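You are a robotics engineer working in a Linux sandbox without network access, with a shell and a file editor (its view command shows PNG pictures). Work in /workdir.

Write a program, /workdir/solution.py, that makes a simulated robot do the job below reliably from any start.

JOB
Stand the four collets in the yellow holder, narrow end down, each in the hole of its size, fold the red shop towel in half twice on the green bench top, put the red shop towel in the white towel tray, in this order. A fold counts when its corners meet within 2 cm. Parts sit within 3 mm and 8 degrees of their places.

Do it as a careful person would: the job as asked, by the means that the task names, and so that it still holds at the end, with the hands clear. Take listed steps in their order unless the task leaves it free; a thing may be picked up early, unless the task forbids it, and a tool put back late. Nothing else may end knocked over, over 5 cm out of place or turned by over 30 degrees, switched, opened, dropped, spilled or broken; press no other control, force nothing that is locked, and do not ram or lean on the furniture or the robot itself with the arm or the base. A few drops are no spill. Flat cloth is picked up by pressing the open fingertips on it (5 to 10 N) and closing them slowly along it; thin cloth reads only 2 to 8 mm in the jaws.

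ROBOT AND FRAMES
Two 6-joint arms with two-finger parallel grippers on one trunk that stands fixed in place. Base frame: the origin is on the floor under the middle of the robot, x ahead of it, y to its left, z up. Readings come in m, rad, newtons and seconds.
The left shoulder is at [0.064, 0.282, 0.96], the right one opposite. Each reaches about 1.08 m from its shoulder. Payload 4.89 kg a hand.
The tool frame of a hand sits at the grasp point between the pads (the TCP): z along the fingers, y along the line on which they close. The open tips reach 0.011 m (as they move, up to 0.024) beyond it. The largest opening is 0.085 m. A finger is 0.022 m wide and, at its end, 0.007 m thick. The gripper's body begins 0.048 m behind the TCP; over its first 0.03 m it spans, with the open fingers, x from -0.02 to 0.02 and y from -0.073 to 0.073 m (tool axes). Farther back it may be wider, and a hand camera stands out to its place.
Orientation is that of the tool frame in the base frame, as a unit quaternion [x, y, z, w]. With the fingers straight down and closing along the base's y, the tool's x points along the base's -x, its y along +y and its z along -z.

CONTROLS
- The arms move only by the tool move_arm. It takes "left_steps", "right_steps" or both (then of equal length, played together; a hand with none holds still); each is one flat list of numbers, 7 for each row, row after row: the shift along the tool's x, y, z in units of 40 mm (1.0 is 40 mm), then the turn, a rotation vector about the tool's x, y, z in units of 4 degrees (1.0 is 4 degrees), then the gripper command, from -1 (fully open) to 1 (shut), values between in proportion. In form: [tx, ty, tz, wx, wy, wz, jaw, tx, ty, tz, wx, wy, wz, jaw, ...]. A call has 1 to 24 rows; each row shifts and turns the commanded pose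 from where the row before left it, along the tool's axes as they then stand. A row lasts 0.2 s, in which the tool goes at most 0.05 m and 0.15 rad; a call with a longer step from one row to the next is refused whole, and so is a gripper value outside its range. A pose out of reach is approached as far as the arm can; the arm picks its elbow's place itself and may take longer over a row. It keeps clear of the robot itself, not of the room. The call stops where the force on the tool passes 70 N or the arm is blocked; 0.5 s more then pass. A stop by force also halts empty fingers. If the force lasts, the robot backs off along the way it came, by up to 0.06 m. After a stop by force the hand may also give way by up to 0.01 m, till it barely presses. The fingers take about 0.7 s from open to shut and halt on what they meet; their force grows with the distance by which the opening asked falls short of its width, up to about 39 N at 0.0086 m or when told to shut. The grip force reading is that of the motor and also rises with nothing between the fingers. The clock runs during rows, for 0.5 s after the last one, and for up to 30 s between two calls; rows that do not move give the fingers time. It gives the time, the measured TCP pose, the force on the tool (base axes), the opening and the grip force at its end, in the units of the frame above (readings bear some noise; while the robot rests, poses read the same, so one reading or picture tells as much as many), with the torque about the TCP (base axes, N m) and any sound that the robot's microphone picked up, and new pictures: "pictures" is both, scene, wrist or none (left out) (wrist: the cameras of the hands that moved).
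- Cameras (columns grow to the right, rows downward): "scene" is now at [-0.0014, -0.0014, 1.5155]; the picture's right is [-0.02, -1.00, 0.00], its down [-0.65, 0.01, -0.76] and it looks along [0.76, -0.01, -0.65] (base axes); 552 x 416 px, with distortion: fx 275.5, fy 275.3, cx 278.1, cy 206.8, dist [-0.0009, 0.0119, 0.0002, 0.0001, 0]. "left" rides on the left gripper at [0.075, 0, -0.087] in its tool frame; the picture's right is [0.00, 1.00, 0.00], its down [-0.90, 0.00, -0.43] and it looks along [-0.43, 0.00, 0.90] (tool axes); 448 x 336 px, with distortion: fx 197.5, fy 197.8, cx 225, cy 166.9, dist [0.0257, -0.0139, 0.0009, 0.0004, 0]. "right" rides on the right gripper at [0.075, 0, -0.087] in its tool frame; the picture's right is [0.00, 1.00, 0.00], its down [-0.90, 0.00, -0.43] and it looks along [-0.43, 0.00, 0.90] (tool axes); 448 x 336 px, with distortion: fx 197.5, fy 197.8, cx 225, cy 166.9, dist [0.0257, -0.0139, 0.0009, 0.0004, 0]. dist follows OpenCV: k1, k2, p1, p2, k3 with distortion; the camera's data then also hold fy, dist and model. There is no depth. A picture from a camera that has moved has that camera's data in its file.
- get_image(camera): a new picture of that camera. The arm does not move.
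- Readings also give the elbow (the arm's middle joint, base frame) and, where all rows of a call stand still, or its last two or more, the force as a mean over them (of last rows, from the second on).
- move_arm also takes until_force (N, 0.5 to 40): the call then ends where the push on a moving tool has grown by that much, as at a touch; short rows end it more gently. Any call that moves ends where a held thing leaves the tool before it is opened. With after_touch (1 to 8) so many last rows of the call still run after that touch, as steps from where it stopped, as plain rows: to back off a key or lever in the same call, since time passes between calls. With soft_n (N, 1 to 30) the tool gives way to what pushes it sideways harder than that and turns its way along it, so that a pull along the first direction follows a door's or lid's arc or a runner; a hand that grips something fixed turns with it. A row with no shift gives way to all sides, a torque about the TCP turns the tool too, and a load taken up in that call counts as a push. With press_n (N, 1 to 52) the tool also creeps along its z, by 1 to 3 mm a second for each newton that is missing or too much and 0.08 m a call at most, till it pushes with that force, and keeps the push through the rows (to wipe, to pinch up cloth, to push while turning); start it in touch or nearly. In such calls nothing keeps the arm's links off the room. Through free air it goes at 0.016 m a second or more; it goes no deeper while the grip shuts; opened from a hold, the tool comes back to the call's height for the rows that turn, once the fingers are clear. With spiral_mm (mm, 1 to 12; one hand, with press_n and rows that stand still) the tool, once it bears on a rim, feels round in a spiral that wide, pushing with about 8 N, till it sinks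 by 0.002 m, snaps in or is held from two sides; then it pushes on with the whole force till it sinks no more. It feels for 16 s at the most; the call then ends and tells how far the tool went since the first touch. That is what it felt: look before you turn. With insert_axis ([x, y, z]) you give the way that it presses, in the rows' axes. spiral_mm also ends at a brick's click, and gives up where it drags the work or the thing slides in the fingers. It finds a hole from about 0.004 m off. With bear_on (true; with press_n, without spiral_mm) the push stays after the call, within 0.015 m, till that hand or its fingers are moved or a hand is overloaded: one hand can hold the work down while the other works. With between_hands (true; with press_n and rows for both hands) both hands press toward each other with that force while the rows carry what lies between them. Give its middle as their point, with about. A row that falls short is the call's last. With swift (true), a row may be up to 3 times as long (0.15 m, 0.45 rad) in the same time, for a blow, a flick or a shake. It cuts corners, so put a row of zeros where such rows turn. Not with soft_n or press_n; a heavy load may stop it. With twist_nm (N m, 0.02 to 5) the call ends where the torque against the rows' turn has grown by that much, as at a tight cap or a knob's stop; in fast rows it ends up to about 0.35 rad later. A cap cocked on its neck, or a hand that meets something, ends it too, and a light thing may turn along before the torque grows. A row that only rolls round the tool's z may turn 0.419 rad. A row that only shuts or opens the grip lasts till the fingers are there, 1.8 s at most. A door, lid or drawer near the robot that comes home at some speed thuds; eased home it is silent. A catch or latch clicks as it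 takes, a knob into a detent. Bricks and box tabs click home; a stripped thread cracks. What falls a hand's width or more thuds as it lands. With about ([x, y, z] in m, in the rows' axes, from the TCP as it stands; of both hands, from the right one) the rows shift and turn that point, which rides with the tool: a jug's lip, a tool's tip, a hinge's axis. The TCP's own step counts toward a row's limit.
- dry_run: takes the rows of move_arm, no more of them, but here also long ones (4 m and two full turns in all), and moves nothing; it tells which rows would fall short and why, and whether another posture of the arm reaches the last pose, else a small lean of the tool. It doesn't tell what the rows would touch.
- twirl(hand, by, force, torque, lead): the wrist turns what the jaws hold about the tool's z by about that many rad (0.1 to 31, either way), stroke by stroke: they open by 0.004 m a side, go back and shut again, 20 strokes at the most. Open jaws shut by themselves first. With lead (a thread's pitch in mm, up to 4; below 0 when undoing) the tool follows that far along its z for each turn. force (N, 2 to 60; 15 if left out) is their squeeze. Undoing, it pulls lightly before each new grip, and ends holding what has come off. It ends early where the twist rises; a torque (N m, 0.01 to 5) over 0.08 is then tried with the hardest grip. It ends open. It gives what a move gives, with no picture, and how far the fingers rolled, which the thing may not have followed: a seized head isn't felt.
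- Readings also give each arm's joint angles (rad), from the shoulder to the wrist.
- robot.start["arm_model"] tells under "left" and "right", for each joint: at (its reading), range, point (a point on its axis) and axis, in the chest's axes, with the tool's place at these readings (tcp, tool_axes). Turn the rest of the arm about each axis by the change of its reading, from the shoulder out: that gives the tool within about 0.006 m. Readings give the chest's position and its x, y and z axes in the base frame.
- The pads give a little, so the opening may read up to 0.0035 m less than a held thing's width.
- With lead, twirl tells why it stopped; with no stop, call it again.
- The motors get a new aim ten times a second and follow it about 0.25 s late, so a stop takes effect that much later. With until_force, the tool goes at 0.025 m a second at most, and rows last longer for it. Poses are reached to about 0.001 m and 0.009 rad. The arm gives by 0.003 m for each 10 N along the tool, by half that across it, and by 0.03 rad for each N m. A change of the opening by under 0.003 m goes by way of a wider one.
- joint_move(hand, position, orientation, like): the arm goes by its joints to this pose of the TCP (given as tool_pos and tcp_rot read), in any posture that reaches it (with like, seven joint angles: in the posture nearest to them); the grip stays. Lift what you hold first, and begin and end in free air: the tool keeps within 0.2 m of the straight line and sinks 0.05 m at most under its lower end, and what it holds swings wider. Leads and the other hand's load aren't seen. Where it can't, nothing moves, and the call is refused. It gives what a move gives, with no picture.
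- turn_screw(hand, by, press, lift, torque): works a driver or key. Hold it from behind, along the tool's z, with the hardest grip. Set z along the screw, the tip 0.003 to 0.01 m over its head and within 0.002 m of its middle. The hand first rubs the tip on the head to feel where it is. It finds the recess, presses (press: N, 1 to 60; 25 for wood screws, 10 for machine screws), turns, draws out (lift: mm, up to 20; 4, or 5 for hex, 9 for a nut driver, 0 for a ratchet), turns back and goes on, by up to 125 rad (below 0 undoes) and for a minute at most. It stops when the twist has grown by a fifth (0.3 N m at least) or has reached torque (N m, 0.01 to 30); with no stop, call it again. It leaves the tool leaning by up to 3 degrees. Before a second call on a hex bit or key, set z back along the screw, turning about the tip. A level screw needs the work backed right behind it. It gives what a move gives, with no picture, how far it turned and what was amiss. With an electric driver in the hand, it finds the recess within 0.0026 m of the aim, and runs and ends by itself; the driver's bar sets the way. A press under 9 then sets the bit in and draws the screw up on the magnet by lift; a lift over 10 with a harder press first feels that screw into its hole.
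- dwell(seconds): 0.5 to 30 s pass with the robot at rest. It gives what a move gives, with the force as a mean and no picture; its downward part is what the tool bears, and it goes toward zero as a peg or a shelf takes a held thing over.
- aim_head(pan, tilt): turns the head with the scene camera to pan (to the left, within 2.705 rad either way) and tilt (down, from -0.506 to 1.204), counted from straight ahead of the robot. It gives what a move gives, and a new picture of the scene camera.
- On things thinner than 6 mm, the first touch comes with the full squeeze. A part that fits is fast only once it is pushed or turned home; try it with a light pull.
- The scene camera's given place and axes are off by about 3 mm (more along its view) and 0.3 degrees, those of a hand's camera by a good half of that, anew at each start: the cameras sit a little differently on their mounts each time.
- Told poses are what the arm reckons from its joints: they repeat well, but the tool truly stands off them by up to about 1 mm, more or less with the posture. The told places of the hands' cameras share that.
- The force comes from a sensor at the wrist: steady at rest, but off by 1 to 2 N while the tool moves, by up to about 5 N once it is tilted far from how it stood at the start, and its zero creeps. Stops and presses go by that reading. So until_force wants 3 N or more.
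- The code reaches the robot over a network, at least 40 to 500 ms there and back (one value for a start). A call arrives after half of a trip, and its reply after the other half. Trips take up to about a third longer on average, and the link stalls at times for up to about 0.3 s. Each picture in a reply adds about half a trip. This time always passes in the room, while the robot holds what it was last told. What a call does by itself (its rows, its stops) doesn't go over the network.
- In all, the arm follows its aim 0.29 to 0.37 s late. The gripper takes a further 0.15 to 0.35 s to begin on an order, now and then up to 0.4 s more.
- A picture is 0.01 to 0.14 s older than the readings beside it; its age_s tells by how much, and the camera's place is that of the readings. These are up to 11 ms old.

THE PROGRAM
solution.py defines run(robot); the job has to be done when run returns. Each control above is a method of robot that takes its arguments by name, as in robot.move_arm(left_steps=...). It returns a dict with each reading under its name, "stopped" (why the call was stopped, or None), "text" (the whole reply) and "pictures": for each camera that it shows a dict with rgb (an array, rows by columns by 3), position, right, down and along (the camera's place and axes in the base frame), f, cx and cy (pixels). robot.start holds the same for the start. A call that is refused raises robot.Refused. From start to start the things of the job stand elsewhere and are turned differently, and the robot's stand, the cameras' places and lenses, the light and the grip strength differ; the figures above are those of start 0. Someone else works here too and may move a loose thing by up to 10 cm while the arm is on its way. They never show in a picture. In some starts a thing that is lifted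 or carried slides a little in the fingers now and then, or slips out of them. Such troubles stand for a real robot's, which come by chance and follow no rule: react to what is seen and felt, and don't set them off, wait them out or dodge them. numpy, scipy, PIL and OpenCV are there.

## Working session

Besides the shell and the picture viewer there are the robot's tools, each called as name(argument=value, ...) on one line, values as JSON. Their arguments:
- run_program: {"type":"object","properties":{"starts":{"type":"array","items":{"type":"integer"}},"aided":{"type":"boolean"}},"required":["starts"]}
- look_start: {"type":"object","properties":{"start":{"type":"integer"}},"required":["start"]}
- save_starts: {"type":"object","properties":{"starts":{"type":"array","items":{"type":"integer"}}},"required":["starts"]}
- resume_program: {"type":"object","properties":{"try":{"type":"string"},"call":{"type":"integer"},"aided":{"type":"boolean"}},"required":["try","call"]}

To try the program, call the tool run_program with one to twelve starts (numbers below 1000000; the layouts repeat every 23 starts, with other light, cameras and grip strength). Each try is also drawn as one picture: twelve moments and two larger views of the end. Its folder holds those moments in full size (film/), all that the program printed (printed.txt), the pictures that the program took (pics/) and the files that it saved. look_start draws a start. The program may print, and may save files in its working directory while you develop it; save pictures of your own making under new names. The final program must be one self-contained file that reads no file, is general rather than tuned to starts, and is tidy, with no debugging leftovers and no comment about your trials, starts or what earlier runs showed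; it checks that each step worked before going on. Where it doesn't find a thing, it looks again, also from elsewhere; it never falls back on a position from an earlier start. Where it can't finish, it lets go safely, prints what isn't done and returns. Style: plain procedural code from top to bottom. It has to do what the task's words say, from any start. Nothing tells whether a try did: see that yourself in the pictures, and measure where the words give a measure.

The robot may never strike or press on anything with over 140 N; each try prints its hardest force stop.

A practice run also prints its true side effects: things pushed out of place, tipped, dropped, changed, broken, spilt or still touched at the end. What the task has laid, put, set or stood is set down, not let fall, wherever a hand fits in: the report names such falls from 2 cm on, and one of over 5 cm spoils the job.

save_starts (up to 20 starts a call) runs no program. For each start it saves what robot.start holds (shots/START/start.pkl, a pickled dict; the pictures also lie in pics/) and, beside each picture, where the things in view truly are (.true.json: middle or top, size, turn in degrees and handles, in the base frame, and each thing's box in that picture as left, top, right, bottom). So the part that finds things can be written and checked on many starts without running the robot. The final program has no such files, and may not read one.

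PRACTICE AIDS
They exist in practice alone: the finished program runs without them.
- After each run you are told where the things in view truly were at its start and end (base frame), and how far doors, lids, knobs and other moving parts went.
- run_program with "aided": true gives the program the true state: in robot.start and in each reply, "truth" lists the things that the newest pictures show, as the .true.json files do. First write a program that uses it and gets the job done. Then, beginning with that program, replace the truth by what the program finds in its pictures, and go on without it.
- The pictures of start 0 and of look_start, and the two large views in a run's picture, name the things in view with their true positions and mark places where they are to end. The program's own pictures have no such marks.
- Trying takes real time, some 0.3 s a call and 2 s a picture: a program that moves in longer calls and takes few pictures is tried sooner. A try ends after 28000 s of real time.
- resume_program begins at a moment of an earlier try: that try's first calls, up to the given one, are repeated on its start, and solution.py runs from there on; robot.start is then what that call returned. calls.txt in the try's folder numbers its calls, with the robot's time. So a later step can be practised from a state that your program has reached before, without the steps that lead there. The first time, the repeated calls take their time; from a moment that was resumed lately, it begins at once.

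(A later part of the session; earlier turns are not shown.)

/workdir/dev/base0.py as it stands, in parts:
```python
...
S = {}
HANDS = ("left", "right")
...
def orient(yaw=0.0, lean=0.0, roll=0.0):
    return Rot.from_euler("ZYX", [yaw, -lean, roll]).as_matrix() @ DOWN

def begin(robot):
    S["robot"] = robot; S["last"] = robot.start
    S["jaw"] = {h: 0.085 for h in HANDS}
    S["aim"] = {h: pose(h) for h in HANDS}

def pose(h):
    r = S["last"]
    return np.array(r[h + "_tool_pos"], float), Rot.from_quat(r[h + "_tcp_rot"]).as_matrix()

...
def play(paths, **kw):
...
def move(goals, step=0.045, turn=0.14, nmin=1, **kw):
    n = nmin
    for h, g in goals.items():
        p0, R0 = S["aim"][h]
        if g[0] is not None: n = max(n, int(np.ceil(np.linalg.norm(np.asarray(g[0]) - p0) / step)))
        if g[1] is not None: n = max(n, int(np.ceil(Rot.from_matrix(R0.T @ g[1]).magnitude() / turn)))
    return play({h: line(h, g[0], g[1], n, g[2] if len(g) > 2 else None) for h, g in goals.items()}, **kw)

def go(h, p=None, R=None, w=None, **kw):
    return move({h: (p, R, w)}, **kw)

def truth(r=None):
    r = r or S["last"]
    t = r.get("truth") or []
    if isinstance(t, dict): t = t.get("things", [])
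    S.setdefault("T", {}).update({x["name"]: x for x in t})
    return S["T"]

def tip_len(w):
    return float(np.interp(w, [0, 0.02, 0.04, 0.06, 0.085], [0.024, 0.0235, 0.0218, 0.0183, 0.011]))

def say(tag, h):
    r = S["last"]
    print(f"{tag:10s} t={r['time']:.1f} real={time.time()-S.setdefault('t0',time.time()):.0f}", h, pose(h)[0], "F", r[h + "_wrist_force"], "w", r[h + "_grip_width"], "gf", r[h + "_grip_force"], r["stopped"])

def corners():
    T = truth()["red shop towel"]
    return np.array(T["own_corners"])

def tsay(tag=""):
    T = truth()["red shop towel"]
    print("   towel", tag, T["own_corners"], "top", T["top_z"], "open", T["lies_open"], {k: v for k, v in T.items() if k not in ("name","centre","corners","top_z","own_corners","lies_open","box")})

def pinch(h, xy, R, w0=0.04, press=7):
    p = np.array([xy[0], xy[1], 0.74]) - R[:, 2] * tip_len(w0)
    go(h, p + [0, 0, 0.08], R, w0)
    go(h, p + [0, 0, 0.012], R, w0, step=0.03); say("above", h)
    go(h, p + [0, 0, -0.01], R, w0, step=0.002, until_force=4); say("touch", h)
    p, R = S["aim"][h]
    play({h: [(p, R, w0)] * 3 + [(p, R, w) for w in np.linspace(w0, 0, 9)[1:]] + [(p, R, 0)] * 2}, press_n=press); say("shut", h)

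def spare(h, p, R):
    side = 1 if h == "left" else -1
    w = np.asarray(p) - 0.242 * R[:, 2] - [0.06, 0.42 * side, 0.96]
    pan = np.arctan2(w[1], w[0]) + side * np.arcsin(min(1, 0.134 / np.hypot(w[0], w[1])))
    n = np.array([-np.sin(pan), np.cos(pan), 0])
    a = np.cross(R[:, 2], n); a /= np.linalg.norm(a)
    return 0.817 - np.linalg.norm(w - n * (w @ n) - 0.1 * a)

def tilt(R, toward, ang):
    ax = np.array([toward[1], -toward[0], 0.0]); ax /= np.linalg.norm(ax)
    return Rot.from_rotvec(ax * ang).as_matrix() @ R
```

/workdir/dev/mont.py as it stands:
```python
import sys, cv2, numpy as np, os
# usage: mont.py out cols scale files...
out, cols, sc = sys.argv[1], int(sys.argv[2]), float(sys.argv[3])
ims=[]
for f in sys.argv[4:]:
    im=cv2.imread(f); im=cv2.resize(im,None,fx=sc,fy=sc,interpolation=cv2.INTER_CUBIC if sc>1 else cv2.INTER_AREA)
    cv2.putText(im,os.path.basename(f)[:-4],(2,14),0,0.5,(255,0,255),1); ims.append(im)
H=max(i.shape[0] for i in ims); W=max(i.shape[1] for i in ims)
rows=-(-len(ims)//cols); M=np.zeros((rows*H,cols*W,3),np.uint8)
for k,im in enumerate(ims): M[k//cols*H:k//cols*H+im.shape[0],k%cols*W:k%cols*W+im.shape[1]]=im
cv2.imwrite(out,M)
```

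View /workdir/v/a.png

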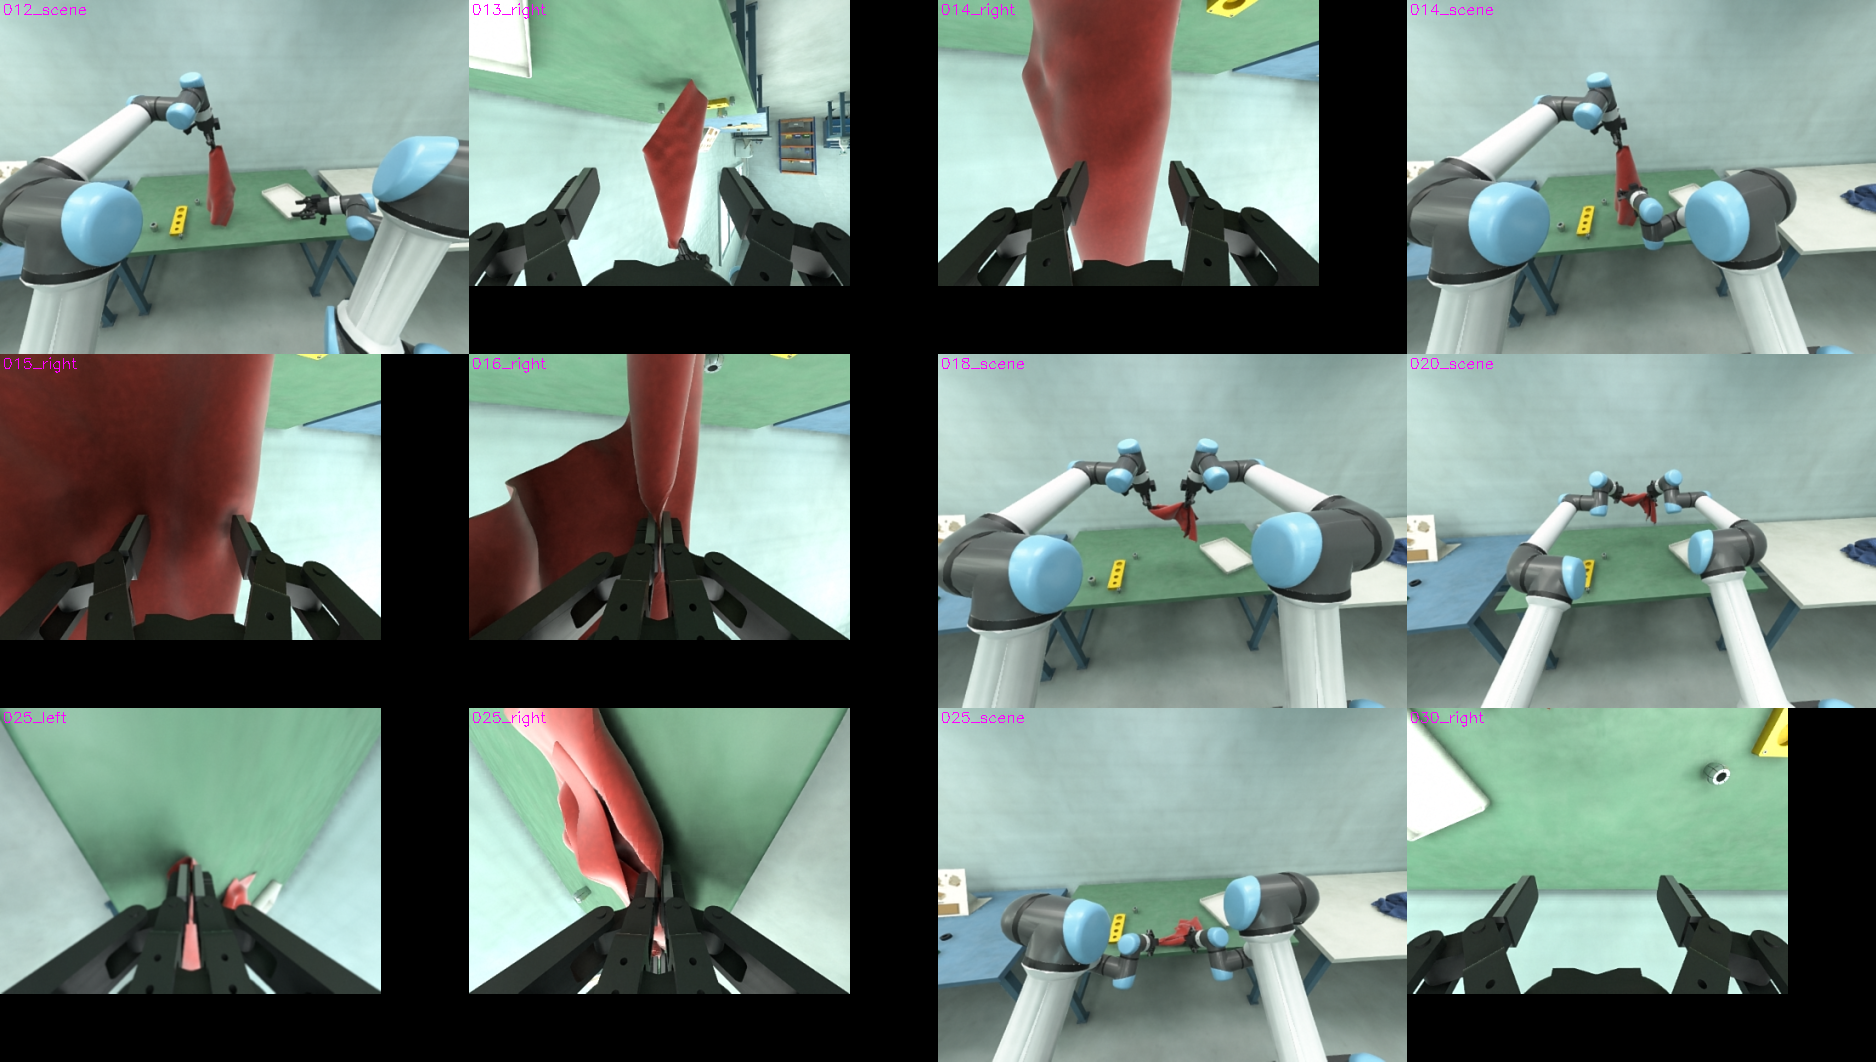

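```bash
cd /workdir && sed -i 's/; say("above", h)//; s/, r\["stopped"\])/, (r["stopped"] or "")[:60])/' dev/base0.py && cat > dev/e5.py <<'EOF'
def run(robot):
    begin(robot)
    C = corners()
    cen = np.array(truth()["red shop towel"]["centre"])
    y0 = -0.08
    pinch("right", C[2][:2] + [-0.026,0.008], orient(0.3,0.3), w0=0.03)
    go("right", pose("right")[0] + [0.0, 0, 0.07], step=0.015)
    go("right", [0.95,-0.23,0.83], orient(1.0,0.5), step=0.015)
    pinch("left", C[3][:2] + [0.012,-0.027], orient(-0.2,0.2), w0=0.03)
    go("left", pose("left")[0] + [0, 0, 0.07], step=0.015, pictures="both"); tsay()
    span=0.17
    def both(x,z,lean,**kw):
        return move({h: ([x,y0+s*span/2,z], tilt(orient(-s*np.pi/2,0.15),[1,0],lean)) for h,s in (("left",1),("right",-1))}, **kw)
    both(0.9,1.17,0.7, step=0.025,turn=0.1, pictures="scene"); tsay()
    for span in (0.18,0.19,0.2,0.21,0.22,0.23):
        both(0.9,1.17,0.7); r=S["last"]=robot.dwell(seconds=0.5); print(span, r["left_wrist_force"], r["right_wrist_force"], r["left_grip_width"], r["right_grip_width"])
        f=r["right_wrist_force"][1]-r["left_wrist_force"][1]
        if f-S.setdefault("f0",f)>4: break
    both(1.03,1.14,0.95, step=0.02,turn=0.1); say("far","right"); say("far","left")
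    go("left", nmin=5, pictures="scene"); tsay()
    both(1.03,1.10,0.95, step=0.01)
    both(0.68,0.79,0.7, step=0.015); tsay()
    both(0.64,0.775,0.7, step=0.015, pictures="both"); tsay()
    move({h:(None,None,0.02) for h in HANDS}, nmin=3)
    both(0.60,0.80,0.7, step=0.015)
    move({"left":([0.6,0.3,1.0],orient(-np.pi/2,0),0.085),"right":([0.8,y0+0.02,1.0],orient(np.pi/2,0),0.085)}, pictures="wrist"); tsay()
EOF
cat dev/base0.py dev/e5.py > solution.py
```

```text
(no output)
```

run_program(starts=[0], aided=true)

```text
start 0: the program ran to its end; ended at 67 s after 33 calls; force stops 0; side effects: none; picture: runs/008_start0/film.png
truly, at the start (base frame, m): large collet middle [0.672, 0.079, 0.763], turned 126.0 degrees; medium collet middle [0.766, 0.313, 0.76], turned 34.0 degrees; small collet middle [0.831, 0.218, 0.757], turned -157.0 degrees; tiny collet middle [0.978, 0.296, 0.756], turned 134.0 degrees; red shop towel middle [0.849, -0.184, 0.755], its own corners [[0.825, -0.226, 0.741], [0.932, -0.284, 0.773], [0.964, -0.197, 0.741], [0.773, -0.032, 0.741]], 32% lying open; green bench top top [0.97, -0.15, 0.74], turned -90.0 degrees
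truly, at the end (base frame, m): large collet middle [0.672, 0.079, 0.763], turned 126.0 degrees; medium collet middle [0.766, 0.313, 0.76], turned 34.0 degrees; small collet middle [0.831, 0.218, 0.757], turned -157.0 degrees; tiny collet middle [0.978, 0.296, 0.756], turned 134.0 degrees; red shop towel middle [0.832, -0.212, 0.752], its own corners [[0.8, -0.203, 0.741], [0.982, -0.279, 0.762], [0.625, -0.175, 0.766], [0.894, -0.181, 0.755]], 28% lying open; green bench top top [0.97, -0.15, 0.74], turned -90.0 degrees
touch      t=6.0 real=-0 right [ 0.9318 -0.1904  0.7671] F [-0.1, 0.3, 1.4] w 0.0303 gf 0.2 stopped in row 7 (right hand): the force on the tool changed
shut       t=10.5 real=13 right [ 0.9328 -0.1903  0.7662] F [-1.7, -0.1, 7.5] w 0.002 gf 39.2 
touch      t=20.6 real=40 left [ 0.7808 -0.0586  0.7658] F [-0.1, 0.4, 0.5] w 0.0303 gf 0.3 stopped in row 8 (left hand): the force on the tool changed 
shut       t=26.4 real=53 left [ 0.7808 -0.0585  0.766 ] F [-0.4, 0.9, 7.2] w 0.0 gf 31.7 
   towel  [[0.825, -0.226, 0.741], [0.93, -0.286, 0.774], [0.965, -0.209, 0.816], [0.878, -0.016, 0.741]] top 0.823 open 0.33 {}
   towel  [[0.832, -0.218, 0.741], [0.981, -0.156, 0.804], [0.914, -0.146, 1.154], [0.882, -0.135, 0.898]] top 1.164 open 0.13 {}
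0.18 [-0.5, 0.1, -0.2] [-0.2, 0.2, 0.1] 0.0 0.0024
0.19 [-0.8, -0.2, 0.1] [-0.5, 0.4, 0.5] 0.0 0.0024
0.2 [-0.8, -0.1, 0.1] [-0.4, 0.3, -0.5] 0.0 0.0024
0.21 [0.1, -0.5, 0.4] [-0.3, 0.3, -0.1] 0.0 0.0024
0.22 [-0.6, -0.4, 0.0] [-0.3, 0.2, 0.1] 0.0 0.0024
0.23 [-0.3, -0.1, 0.0] [-0.4, 0.3, 0.1] 0.0 0.0024
far        t=47.1 real=97 right [ 1.0306 -0.1943  1.1402] F [-0.9, -0.1, 0.5] w 0.0024 gf 38.4 
far        t=47.1 real=97 left [1.03   0.0348 1.1396] F [-0.6, -0.5, -0.1] w 0.0 gf 31.7 
   towel  [[0.892, -0.229, 0.741], [1.122, -0.225, 0.775], [1.049, -0.175, 1.128], [1.044, -0.163, 0.869]] top 1.135 open 0.15 {}
   towel  [[0.835, -0.205, 0.741], [1.02, -0.273, 0.764], [0.694, -0.175, 0.773], [0.928, -0.18, 0.756]] top 0.789 open 0.27 {}
   towel  [[0.8, -0.203, 0.741], [0.982, -0.279, 0.762], [0.655, -0.175, 0.759], [0.894, -0.181, 0.755]] top 0.782 open 0.27 {}
   towel  [[0.8, -0.203, 0.741], [0.982, -0.279, 0.762], [0.625, -0.175, 0.766], [0.894, -0.181, 0.755]] top 0.781 open 0.28 {}
```

```bash
cd /workdir; python3 dev/mont.py v/a.png 3 0.85 $(ls runs/008_start0/pics/*.png | tail -n +4)
```

```text
(no output)
```

View /workdir/v/a.png

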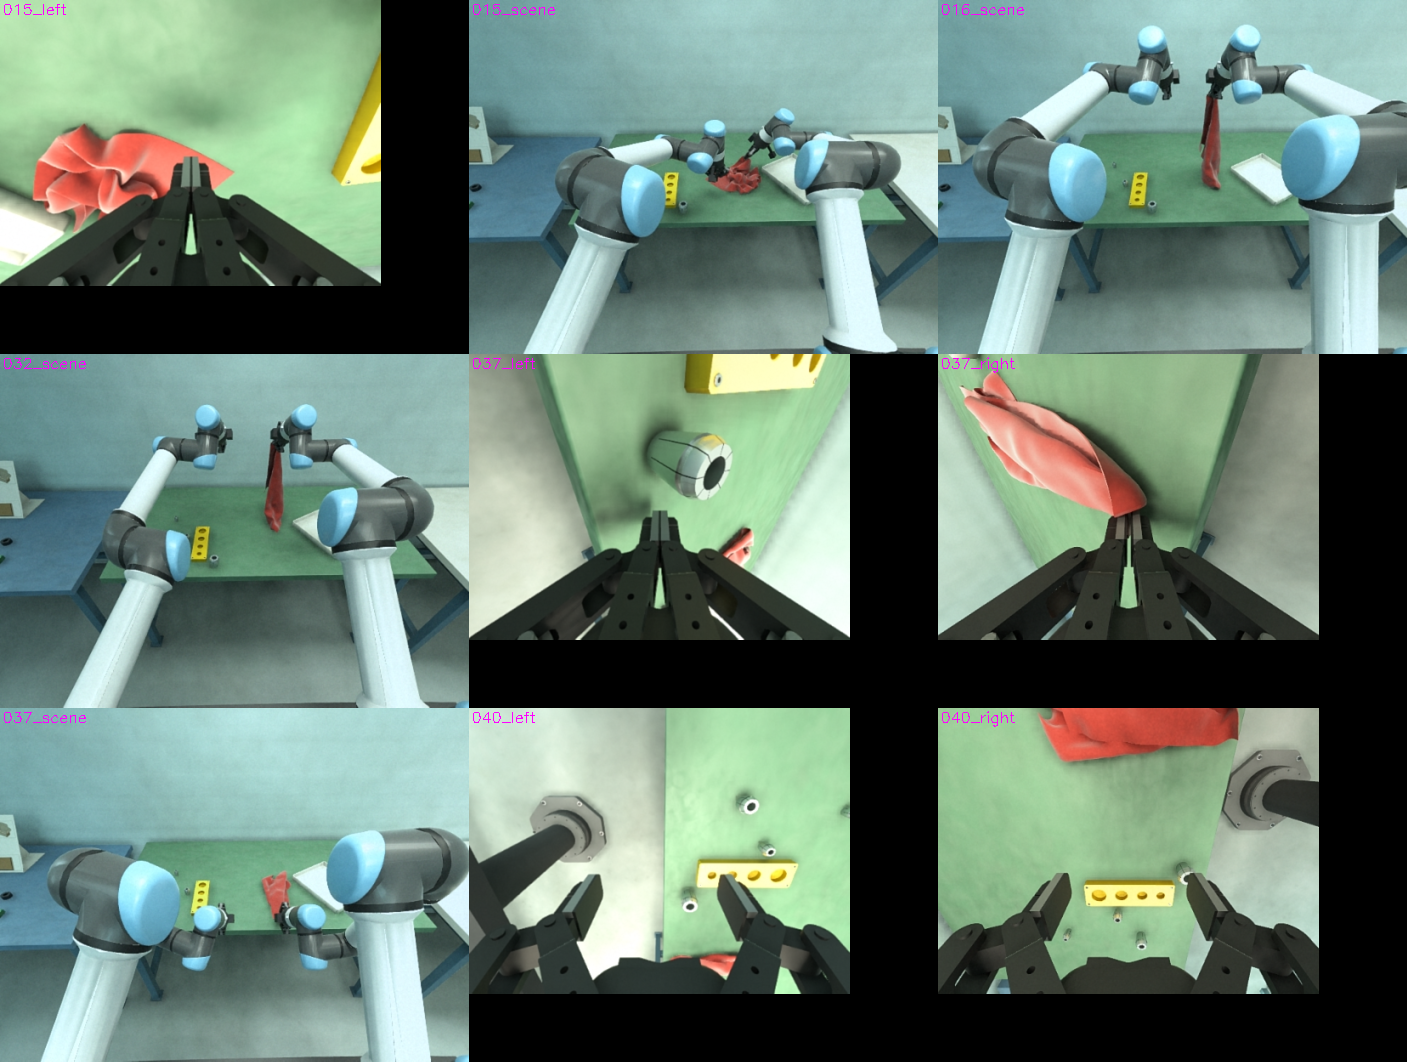

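```bash
cd /workdir && python3 - <<'EOF'
s=open('dev/e5.py').read()
s=s.replace('''    go("right", pose("right")[0] + [0.0, 0, 0.07], step=0.015)
    go("right", [0.95,-0.23,0.83], orient(1.0,0.5), step=0.015)
''','')
s=s.replace('''    go("left", pose("left")[0] + [0, 0, 0.07], step=0.015, pictures="both"); tsay()
    span=0.17''','''    move({h:(pose(h)[0] + [0, 0, 0.07],None) for h in HANDS}, step=0.015, pictures="wrist"); tsay()
    if min(S["last"][h+"_grip_width"] for h in HANDS)<0.0005: return
    span=0.19''')
s=s.replace("(0.18,0.19,0.2,0.21,0.22,0.23)","(0.2,0.22,0.23,0.24,0.25,0.26,0.27)").replace("y0 = -0.08","y0 = -0.12")
s=s.replace("[0.8,y0+0.02,1.0],orient(np.pi/2,0)","[0.8,y0-0.0,1.03],orient(np.pi/2,0)")
open('dev/e5.py','w').write(s)
EOF
cat dev/base0.py dev/e5.py > solution.py
```

```text
(no output)
```

run_program(starts=[17], aided=true)

```text
start 17: the program ran to its end; ended at 31 s after 9 calls; force stops 0; side effects: shop towel is still touched; picture: runs/009_start17/film.png
truly, at the start (base frame, m): large collet middle [0.753, 0.214, 0.763], turned 171.0 degrees; medium collet middle [0.768, 0.426, 0.76], turned 85.0 degrees; small collet middle [0.858, 0.199, 0.757], turned 27.0 degrees; tiny collet middle [0.953, 0.193, 0.756], turned -96.0 degrees; red shop towel middle [0.836, -0.11, 0.758], its own corners [[0.812, -0.151, 0.741], [0.906, -0.213, 0.776], [0.931, -0.112, 0.741], [0.747, 0.008, 0.741]], 30% lying open; green bench top top [0.97, -0.15, 0.74], turned -90.0 degrees; white towel tray top [0.771, -0.506, 0.744], turned -90.0 degrees
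truly, at the end (base frame, m): large collet middle [0.753, 0.214, 0.763], turned 171.0 degrees; small collet middle [0.858, 0.199, 0.757], turned 27.0 degrees; tiny collet middle [0.953, 0.193, 0.756], turned -96.0 degrees; red shop towel middle [0.838, -0.111, 0.764], its own corners [[0.812, -0.151, 0.741], [0.907, -0.213, 0.776], [0.953, -0.113, 0.786], [0.756, 0.012, 0.741]], 29% lying open; green bench top top [0.97, -0.15, 0.74], turned -90.0 degrees; white towel tray middle [0.771, -0.506, 0.755], turned -90.0 degrees
touch      t=6.5 real=-0 right [ 0.8988 -0.106   0.7671] F [-0.1, -0.2, 1.5] w 0.0304 gf 0.0 stopped in row 7 (right hand): the force on the tool changed
shut       t=10.7 real=10 right [ 0.9001 -0.1052  0.7676] F [-1.0, -0.1, 7.0] w 0.002 gf 42.5 
touch      t=19.2 real=29 left [ 0.7553 -0.0188  0.7657] F [-0.2, -0.8, 1.4] w 0.0296 gf 0.7 stopped in row 8 (left hand): the force on the tool changed 
shut       t=28.8 real=55 left [ 0.7557 -0.0186  0.7663] F [-1.2, -0.1, 8.1] w 0.0 gf 12.1 
   towel  [[0.812, -0.151, 0.741], [0.907, -0.213, 0.776], [0.953, -0.113, 0.786], [0.756, 0.012, 0.741]] top 0.831 open 0.29 {}
```

```bash
cd /workdir; python3 dev/mont.py v/a.png 3 0.85 $(ls runs/009_start17/pics/*.png | tail -n +4)
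```

```text
(no output)
```

View /workdir/v/a.png

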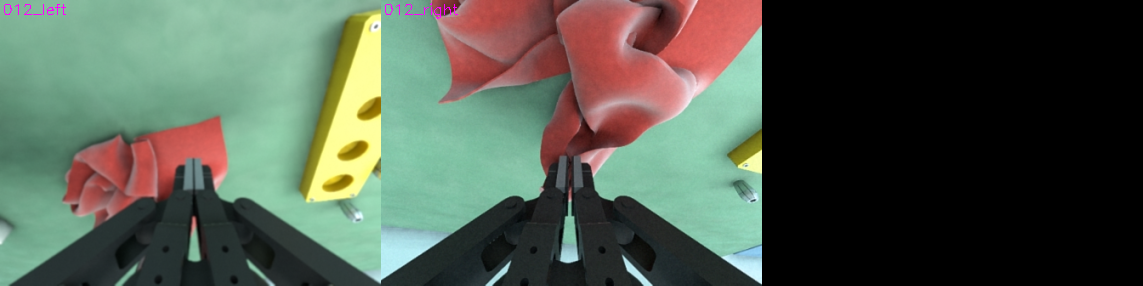

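```bash
cd /workdir && cat >> dev/base0.py <<'EOF'

def project(pic, P):
    q = np.asarray(P, float) - pic["position"]
    z = np.maximum(q @ pic["along"], 1e-3)
    x, y = q @ pic["right"] / z, q @ pic["down"] / z
    k1, k2, p1, p2, k3 = pic["dist"]
    r2 = np.minimum(x * x + y * y, 2.6)
    g = 1 + r2 * (k1 + r2 * (k2 + r2 * k3))
    u = x * g + 2 * p1 * x * y + p2 * (r2 + 2 * x * x)
    v = y * g + p1 * (r2 + 2 * y * y) + 2 * p2 * x * y
    return np.stack([pic["cx"] + pic["f"] * u, pic["cy"] + pic["fy"] * v], -1)
EOF
cat > dev/e6.py <<'EOF'
def run(robot):
    begin(robot)
    C = corners()
    cen = np.array(truth()["red shop towel"]["centre"])
    k = {0.849:0, 0.836:1, 0.915:2, 0.878:3}[cen[0]]
    d = (cen - C[3])[:2]; d /= np.linalg.norm(d)
    a = np.arctan2(d[1], d[0])
    h="left"
    variants = [[(np.pi/2,0.04,0.05,8),(np.pi/2,0.035,0.04,3),(np.pi/2,0.03,0.03,3)],
                [(0,0.035,0.045,8),(0,0.03,0.035,3),(0,0.022,0.025,3)],
                [(np.pi/2,0.015,0.05,8),(np.pi/2,0.012,0.04,3),(np.pi/2,0.008,0.03,3)],
                [(np.pi/2,0.04,0.05,1),(0,0.03,0.035,1),(np.pi/2,0.012,0.04,1)]][k]
    for da,off,w0,n in variants:
        C=corners()
        R=orient(a+da,0)
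        xy=C[3][:2]+d*off
        p = np.array([xy[0], xy[1], 0.74]) - R[:, 2] * tip_len(w0)
        go(h, p + [0, 0, 0.06], R, w0)
        go(h, p + [0, 0, 0.01], R, w0, step=0.03)
        go(h, p + [0, 0, -0.01], R, w0, step=0.002, until_force=4, pictures="wrist")
        p, R = S["aim"][h]
        play({h: [(p, R, w0)] * 3 + [(p, R, w) for w in np.linspace(w0, 0, n+1)[1:]] + [(p, R, 0)] * 2}, press_n=7, pictures="wrist"); say("shut", h)
        c1=corners()[3]
        go(h, p+[0,0,0.04], step=0.015); c2=corners()[3]; w=S["last"][h+"_grip_width"]
        go(h, p+[0,0,0.004], step=0.015)
        go(h, None,None,w0+0.01,nmin=2)
        go(h, p+[0,0,0.05], step=0.02, pictures="wrist")
        print((round(da,2),off,w0,n),"w",w,"corner",C[3],c1,c2,corners()[3])
EOF
cat dev/base0.py dev/e6.py > solution.py
```

```text
(no output)
```

run_program(starts=[0,17,18,9], aided=true)

```text
start 0: the program ran to its end; ended at 53 s after 24 calls; force stops 0; side effects: none; picture: runs/010_start0/film.png
truly, at the start (base frame, m): large collet middle [0.672, 0.079, 0.763], turned 126.0 degrees; medium collet middle [0.766, 0.313, 0.76], turned 34.0 degrees; small collet middle [0.831, 0.218, 0.757], turned -157.0 degrees; tiny collet middle [0.978, 0.296, 0.756], turned 134.0 degrees; red shop towel middle [0.849, -0.184, 0.755], its own corners [[0.825, -0.226, 0.741], [0.932, -0.284, 0.773], [0.964, -0.197, 0.741], [0.773, -0.032, 0.741]], 32% lying open; green bench top top [0.97, -0.15, 0.74], turned -90.0 degrees
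truly, at the end (base frame, m): large collet middle [0.672, 0.079, 0.763], turned 126.0 degrees; small collet middle [0.831, 0.218, 0.757], turned -157.0 degrees; red shop towel middle [0.848, -0.174, 0.754], its own corners [[0.825, -0.227, 0.741], [0.932, -0.284, 0.774], [0.977, -0.177, 0.741], [0.774, -0.015, 0.741]], 36% lying open; green bench top top [0.97, -0.15, 0.74], turned -90.0 degrees; white towel tray middle [0.87, -0.479, 0.755], turned -59.0 degrees
shut       t=13.0 real=-0 left [ 0.7905 -0.0682  0.7659] F [-1.2, 1.1, 6.7] w 0.0027 gf 38.9 
(1.57, 0.04, 0.05, 8) w 0.0027 corner [ 0.773 -0.032  0.741] [ 0.788 -0.055  0.74 ] [ 0.791 -0.061  0.762] [ 0.774 -0.028  0.741]
shut       t=27.9 real=29 left [ 0.7902 -0.0596  0.766 ] F [0.9, 1.0, 7.0] w 0.0024 gf 38.7 
(1.57, 0.035, 0.04, 3) w 0.0024 corner [ 0.774 -0.028  0.741] [ 0.787 -0.044  0.741] [ 0.787 -0.043  0.771] [ 0.775 -0.028  0.741]
shut       t=46.3 real=66 left [ 0.7894 -0.055   0.766 ] F [-1.5, 0.7, 7.3] w 0.0024 gf 38.7 
(1.57, 0.03, 0.03, 3) w 0.0024 corner [ 0.775 -0.028  0.741] [ 0.784 -0.04   0.741] [ 0.791 -0.037  0.769] [ 0.774 -0.015  0.741]

start 17: the program ran to its end; ended at 61 s after 24 calls; force stops 0; side effects: none; picture: runs/010_start17/film.png
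truly, at the start (base frame, m): large collet middle [0.753, 0.214, 0.763], turned 171.0 degrees; medium collet middle [0.768, 0.426, 0.76], turned 85.0 degrees; small collet middle [0.858, 0.199, 0.757], turned 27.0 degrees; tiny collet middle [0.953, 0.193, 0.756], turned -96.0 degrees; red shop towel middle [0.836, -0.11, 0.758], its own corners [[0.812, -0.151, 0.741], [0.906, -0.213, 0.776], [0.931, -0.112, 0.741], [0.747, 0.008, 0.741]], 30% lying open; green bench top top [0.97, -0.15, 0.74], turned -90.0 degrees; white towel tray top [0.771, -0.506, 0.744], turned -90.0 degrees
truly, at the end (base frame, m): large collet middle [0.753, 0.214, 0.763], turned 171.0 degrees; small collet middle [0.858, 0.199, 0.757], turned 27.0 degrees; tiny collet middle [0.953, 0.193, 0.756], turned -96.0 degrees; red shop towel middle [0.827, -0.1, 0.757], its own corners [[0.812, -0.151, 0.741], [0.907, -0.213, 0.776], [0.91, -0.075, 0.741], [0.716, 0.03, 0.741]], 34% lying open; green bench top top [0.97, -0.15, 0.74], turned -90.0 degrees; white towel tray top [0.771, -0.506, 0.744], turned -90.0 degrees
shut       t=15.1 real=-0 left [ 0.7695 -0.0199  0.7665] F [0.7, 0.9, 6.1] w 0.002 gf 42.8 
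(0, 0.035, 0.045, 8) w 0.002 corner [0.747 0.008 0.741] [0.743 0.002 0.75 ] [0.742 0.002 0.783] [0.746 0.015 0.742]
shut       t=32.8 real=32 left [ 0.7644 -0.0091  0.7655] F [0.7, -0.5, 7.0] w 0.0016 gf 42.8 
(0, 0.03, 0.035, 3) w 0.0016 corner [0.746 0.015 0.742] [0.744 0.01  0.746] [0.742 0.009 0.781] [0.732 0.022 0.745]
shut       t=53.7 real=76 left [0.7459 0.004  0.7653] F [-1.3, 0.4, 7.9] w 0.0 gf 15.0 
(0, 0.022, 0.025, 3) w 0.0 corner [0.732 0.022 0.745] [0.731 0.022 0.741] [0.713 0.025 0.741] [0.716 0.03  0.741]

start 18: the program ran to its end; ended at 65 s after 24 calls; force stops 0; side effects: none; picture: runs/010_start18/film.png
truly, at the start (base frame, m): large collet middle [0.757, 0.229, 0.763], turned 123.0 degrees; medium collet middle [0.926, 0.413, 0.76], turned 175.0 degrees; small collet middle [0.778, 0.498, 0.757], turned -77.0 degrees; tiny collet middle [0.732, 0.347, 0.756], turned 135.0 degrees; red shop towel middle [0.915, -0.02, 0.757], its own corners [[0.912, -0.066, 0.741], [1.027, -0.073, 0.777], [1.039, 0.062, 0.741], [0.775, 0.072, 0.741]], 34% lying open; white towel tray top [0.817, -0.337, 0.744], turned -115.0 degrees; white towel tray middle [0.817, -0.337, 0.755], turned -115.0 degrees
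truly, at the end (base frame, m): large collet middle [0.757, 0.229, 0.763], turned 123.0 degrees; medium collet middle [0.926, 0.413, 0.76], turned 175.0 degrees; red shop towel middle [0.904, -0.014, 0.756], its own corners [[0.912, -0.067, 0.741], [1.026, -0.073, 0.777], [1.027, 0.081, 0.741], [0.759, 0.078, 0.741]], 39% lying open; white towel tray top [0.817, -0.337, 0.744], turned -115.0 degrees; white towel tray middle [0.817, -0.337, 0.755], turned -115.0 degrees
shut       t=14.0 real=-0 left [0.7883 0.063  0.7652] F [0.5, -0.8, 6.6] w 0.002 gf 26.3 
(1.57, 0.015, 0.05, 8) w 0.002 corner [0.775 0.072 0.741] [0.788 0.063 0.75 ] [0.787 0.063 0.783] [0.771 0.072 0.741]
shut       t=35.6 real=39 left [0.7828 0.0649 0.7653] F [0.8, 0.8, 6.8] w 0.0027 gf 3.3 
(1.57, 0.012, 0.04, 3) w 0.0027 corner [0.771 0.072 0.741] [0.783 0.066 0.741] [0.78  0.068 0.775] [0.766 0.073 0.741]
shut       t=57.4 real=85 left [0.7735 0.0676 0.7652] F [0.3, 0.4, 7.1] w 0.0024 gf 13.9 
(1.57, 0.008, 0.03, 3) w 0.0024 corner [0.766 0.073 0.741] [0.776 0.071 0.742] [0.775 0.072 0.777] [0.759 0.078 0.741]

start 9: the program ran to its end; ended at 52 s after 24 calls; force stops 0; side effects: none; picture: runs/010_start9/film.png
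truly, at the start (base frame, m): large collet middle [0.827, 0.424, 0.763], turned 132.0 degrees; medium collet middle [0.733, 0.582, 0.76], turned -113.0 degrees; small collet middle [0.661, 0.385, 0.757], turned 69.0 degrees; tiny collet middle [0.981, 0.372, 0.756], turned 125.0 degrees; red shop towel middle [0.878, 0.044, 0.757], its own corners [[0.86, -0.007, 0.741], [0.94, -0.068, 0.753], [0.976, 0.08, 0.741], [0.827, 0.178, 0.741]], 33% lying open; green bench top top [0.97, 0.05, 0.74], turned -90.0 degrees; white towel tray top [0.851, -0.362, 0.744], turned -84.0 degrees
truly, at the end (base frame, m): large collet middle [0.827, 0.424, 0.763], turned 132.0 degrees; small collet middle [0.661, 0.385, 0.757], turned 69.0 degrees; tiny collet middle [0.981, 0.372, 0.756], turned 125.0 degrees; red shop towel middle [0.874, 0.051, 0.755], its own corners [[0.86, -0.007, 0.741], [0.94, -0.068, 0.754], [1.002, 0.077, 0.741], [0.813, 0.156, 0.743]], 38% lying open; green bench top top [0.97, 0.05, 0.74], turned -90.0 degrees; white towel tray top [0.851, -0.362, 0.744], turned -84.0 degrees
shut       t=13.0 real=-0 left [0.8421 0.1411 0.7658] F [-1.2, -0.6, 7.2] w 0.0024 gf 5.5 
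(1.57, 0.04, 0.05, 1) w 0.0024 corner [0.827 0.178 0.741] [0.826 0.162 0.741] [0.832 0.165 0.741] [0.811 0.183 0.741]
shut       t=27.9 real=32 left [0.822  0.1545 0.7662] F [-1.8, -0.1, 7.2] w 0.0012 gf 29.1 
(0, 0.03, 0.035, 1) w 0.0008 corner [0.811 0.183 0.741] [0.824 0.189 0.741] [0.812 0.198 0.754] [0.82  0.191 0.741]
shut       t=46.2 real=70 left [0.8252 0.1799 0.7658] F [0.5, 0.0, 6.0] w 0.0028 gf 4.4 
(1.57, 0.012, 0.04, 1) w 0.0028 corner [0.82  0.191 0.741] [0.821 0.179 0.74 ] [0.805 0.157 0.765] [0.813 0.156 0.743]
```

```bash
cd /workdir; python3 - <<'EOF'
import cv2,glob,numpy as np
rows=[]
for s in (0,17,18,9):
    fs=sorted(glob.glob(f'runs/010_start{s}/pics/*.png'))[3:]
    rows.append(np.hstack([cv2.resize(cv2.imread(f)[90:250,155:295],None,fx=1.4,fy=1.4,interpolation=cv2.INTER_CUBIC) for f in fs]))
cv2.imwrite('v/a.png',np.vstack(rows))
EOF
```

```text
(no output)
```

View /workdir/v/a.png

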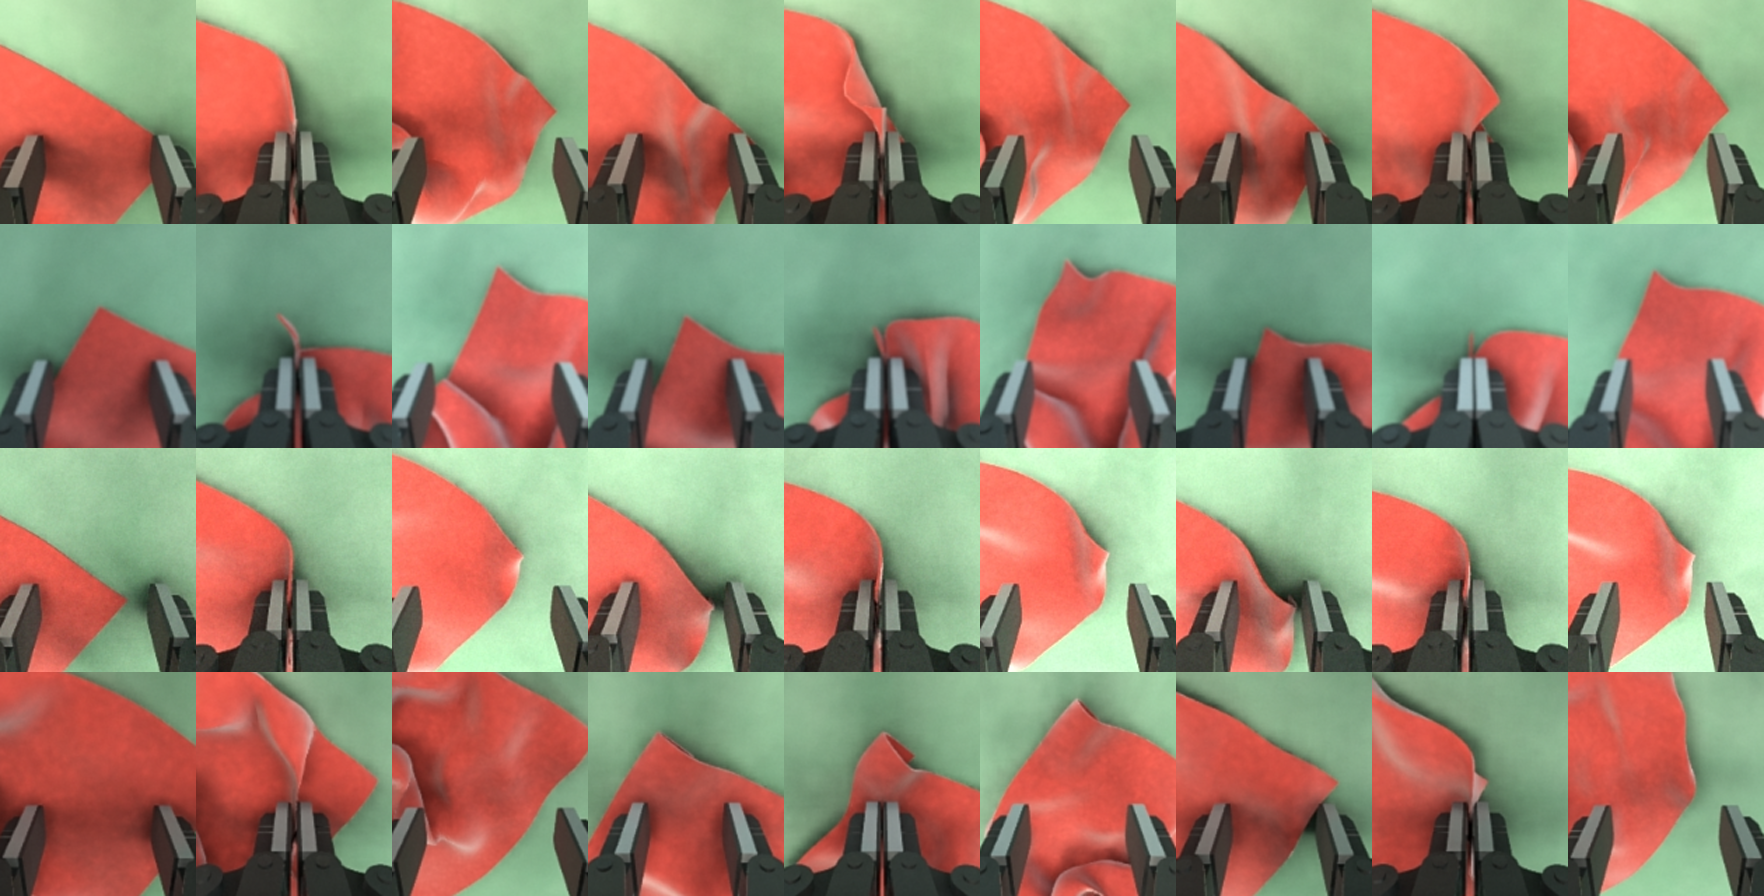

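```bash
cd /workdir && cat > dev/e7.py <<'EOF'
def run(robot):
    begin(robot)
    move({"left":([0.55,0.55,1.05],orient()),"right":([0.55,-0.55,1.05],orient())})
    r=S["last"]=robot.aim_head(pan=0.0,tilt=0.7); T=truth()
    pic=r["pictures"]["scene"]
    ys=np.arange(-0.1,0.6,0.005)
    uv=project(pic,np.stack([ys*0+0.7,ys,ys*0+0.76],1)).round().astype(int)
    c=pic["rgb"][uv[:,1],uv[:,0]].astype(float); s=c[:,0]-c[:,2]; yh=ys[s>s.max()*0.7].mean()
    cen = np.array(T["red shop towel"]["centre"])
    def view(h,p,yaw):
        for a in np.arange(0,1,0.05):
            R=tilt(orient(yaw,0),[1,0],a); q=np.array(p)-[np.tan(a)*0.15,0,0]
            if spare(h,q,R)>0.015: return q,R
    move({"left":view("left",[0.78,yh+0.17,0.98],-np.pi/2),"right":view("right",cen+[0.03,-0.08,0.2],0)},pictures="wrist"); truth()
    move({"left":view("left",[0.9,yh+0.17,0.98],-np.pi/2),"right":view("right",cen+[0.03,0.06,0.2],0)},pictures="wrist"); truth()
    move({"left":view("left",[0.82,yh-0.04,0.92],-np.pi/2),"right":view("right",[0.85,yh-0.65,1.0],0)},pictures="wrist"); truth()
    json.dump(S["T"],open("truth.json","w"))
EOF
cat dev/base0.py dev/e7.py > solution.py
```

```text
(no output)
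```

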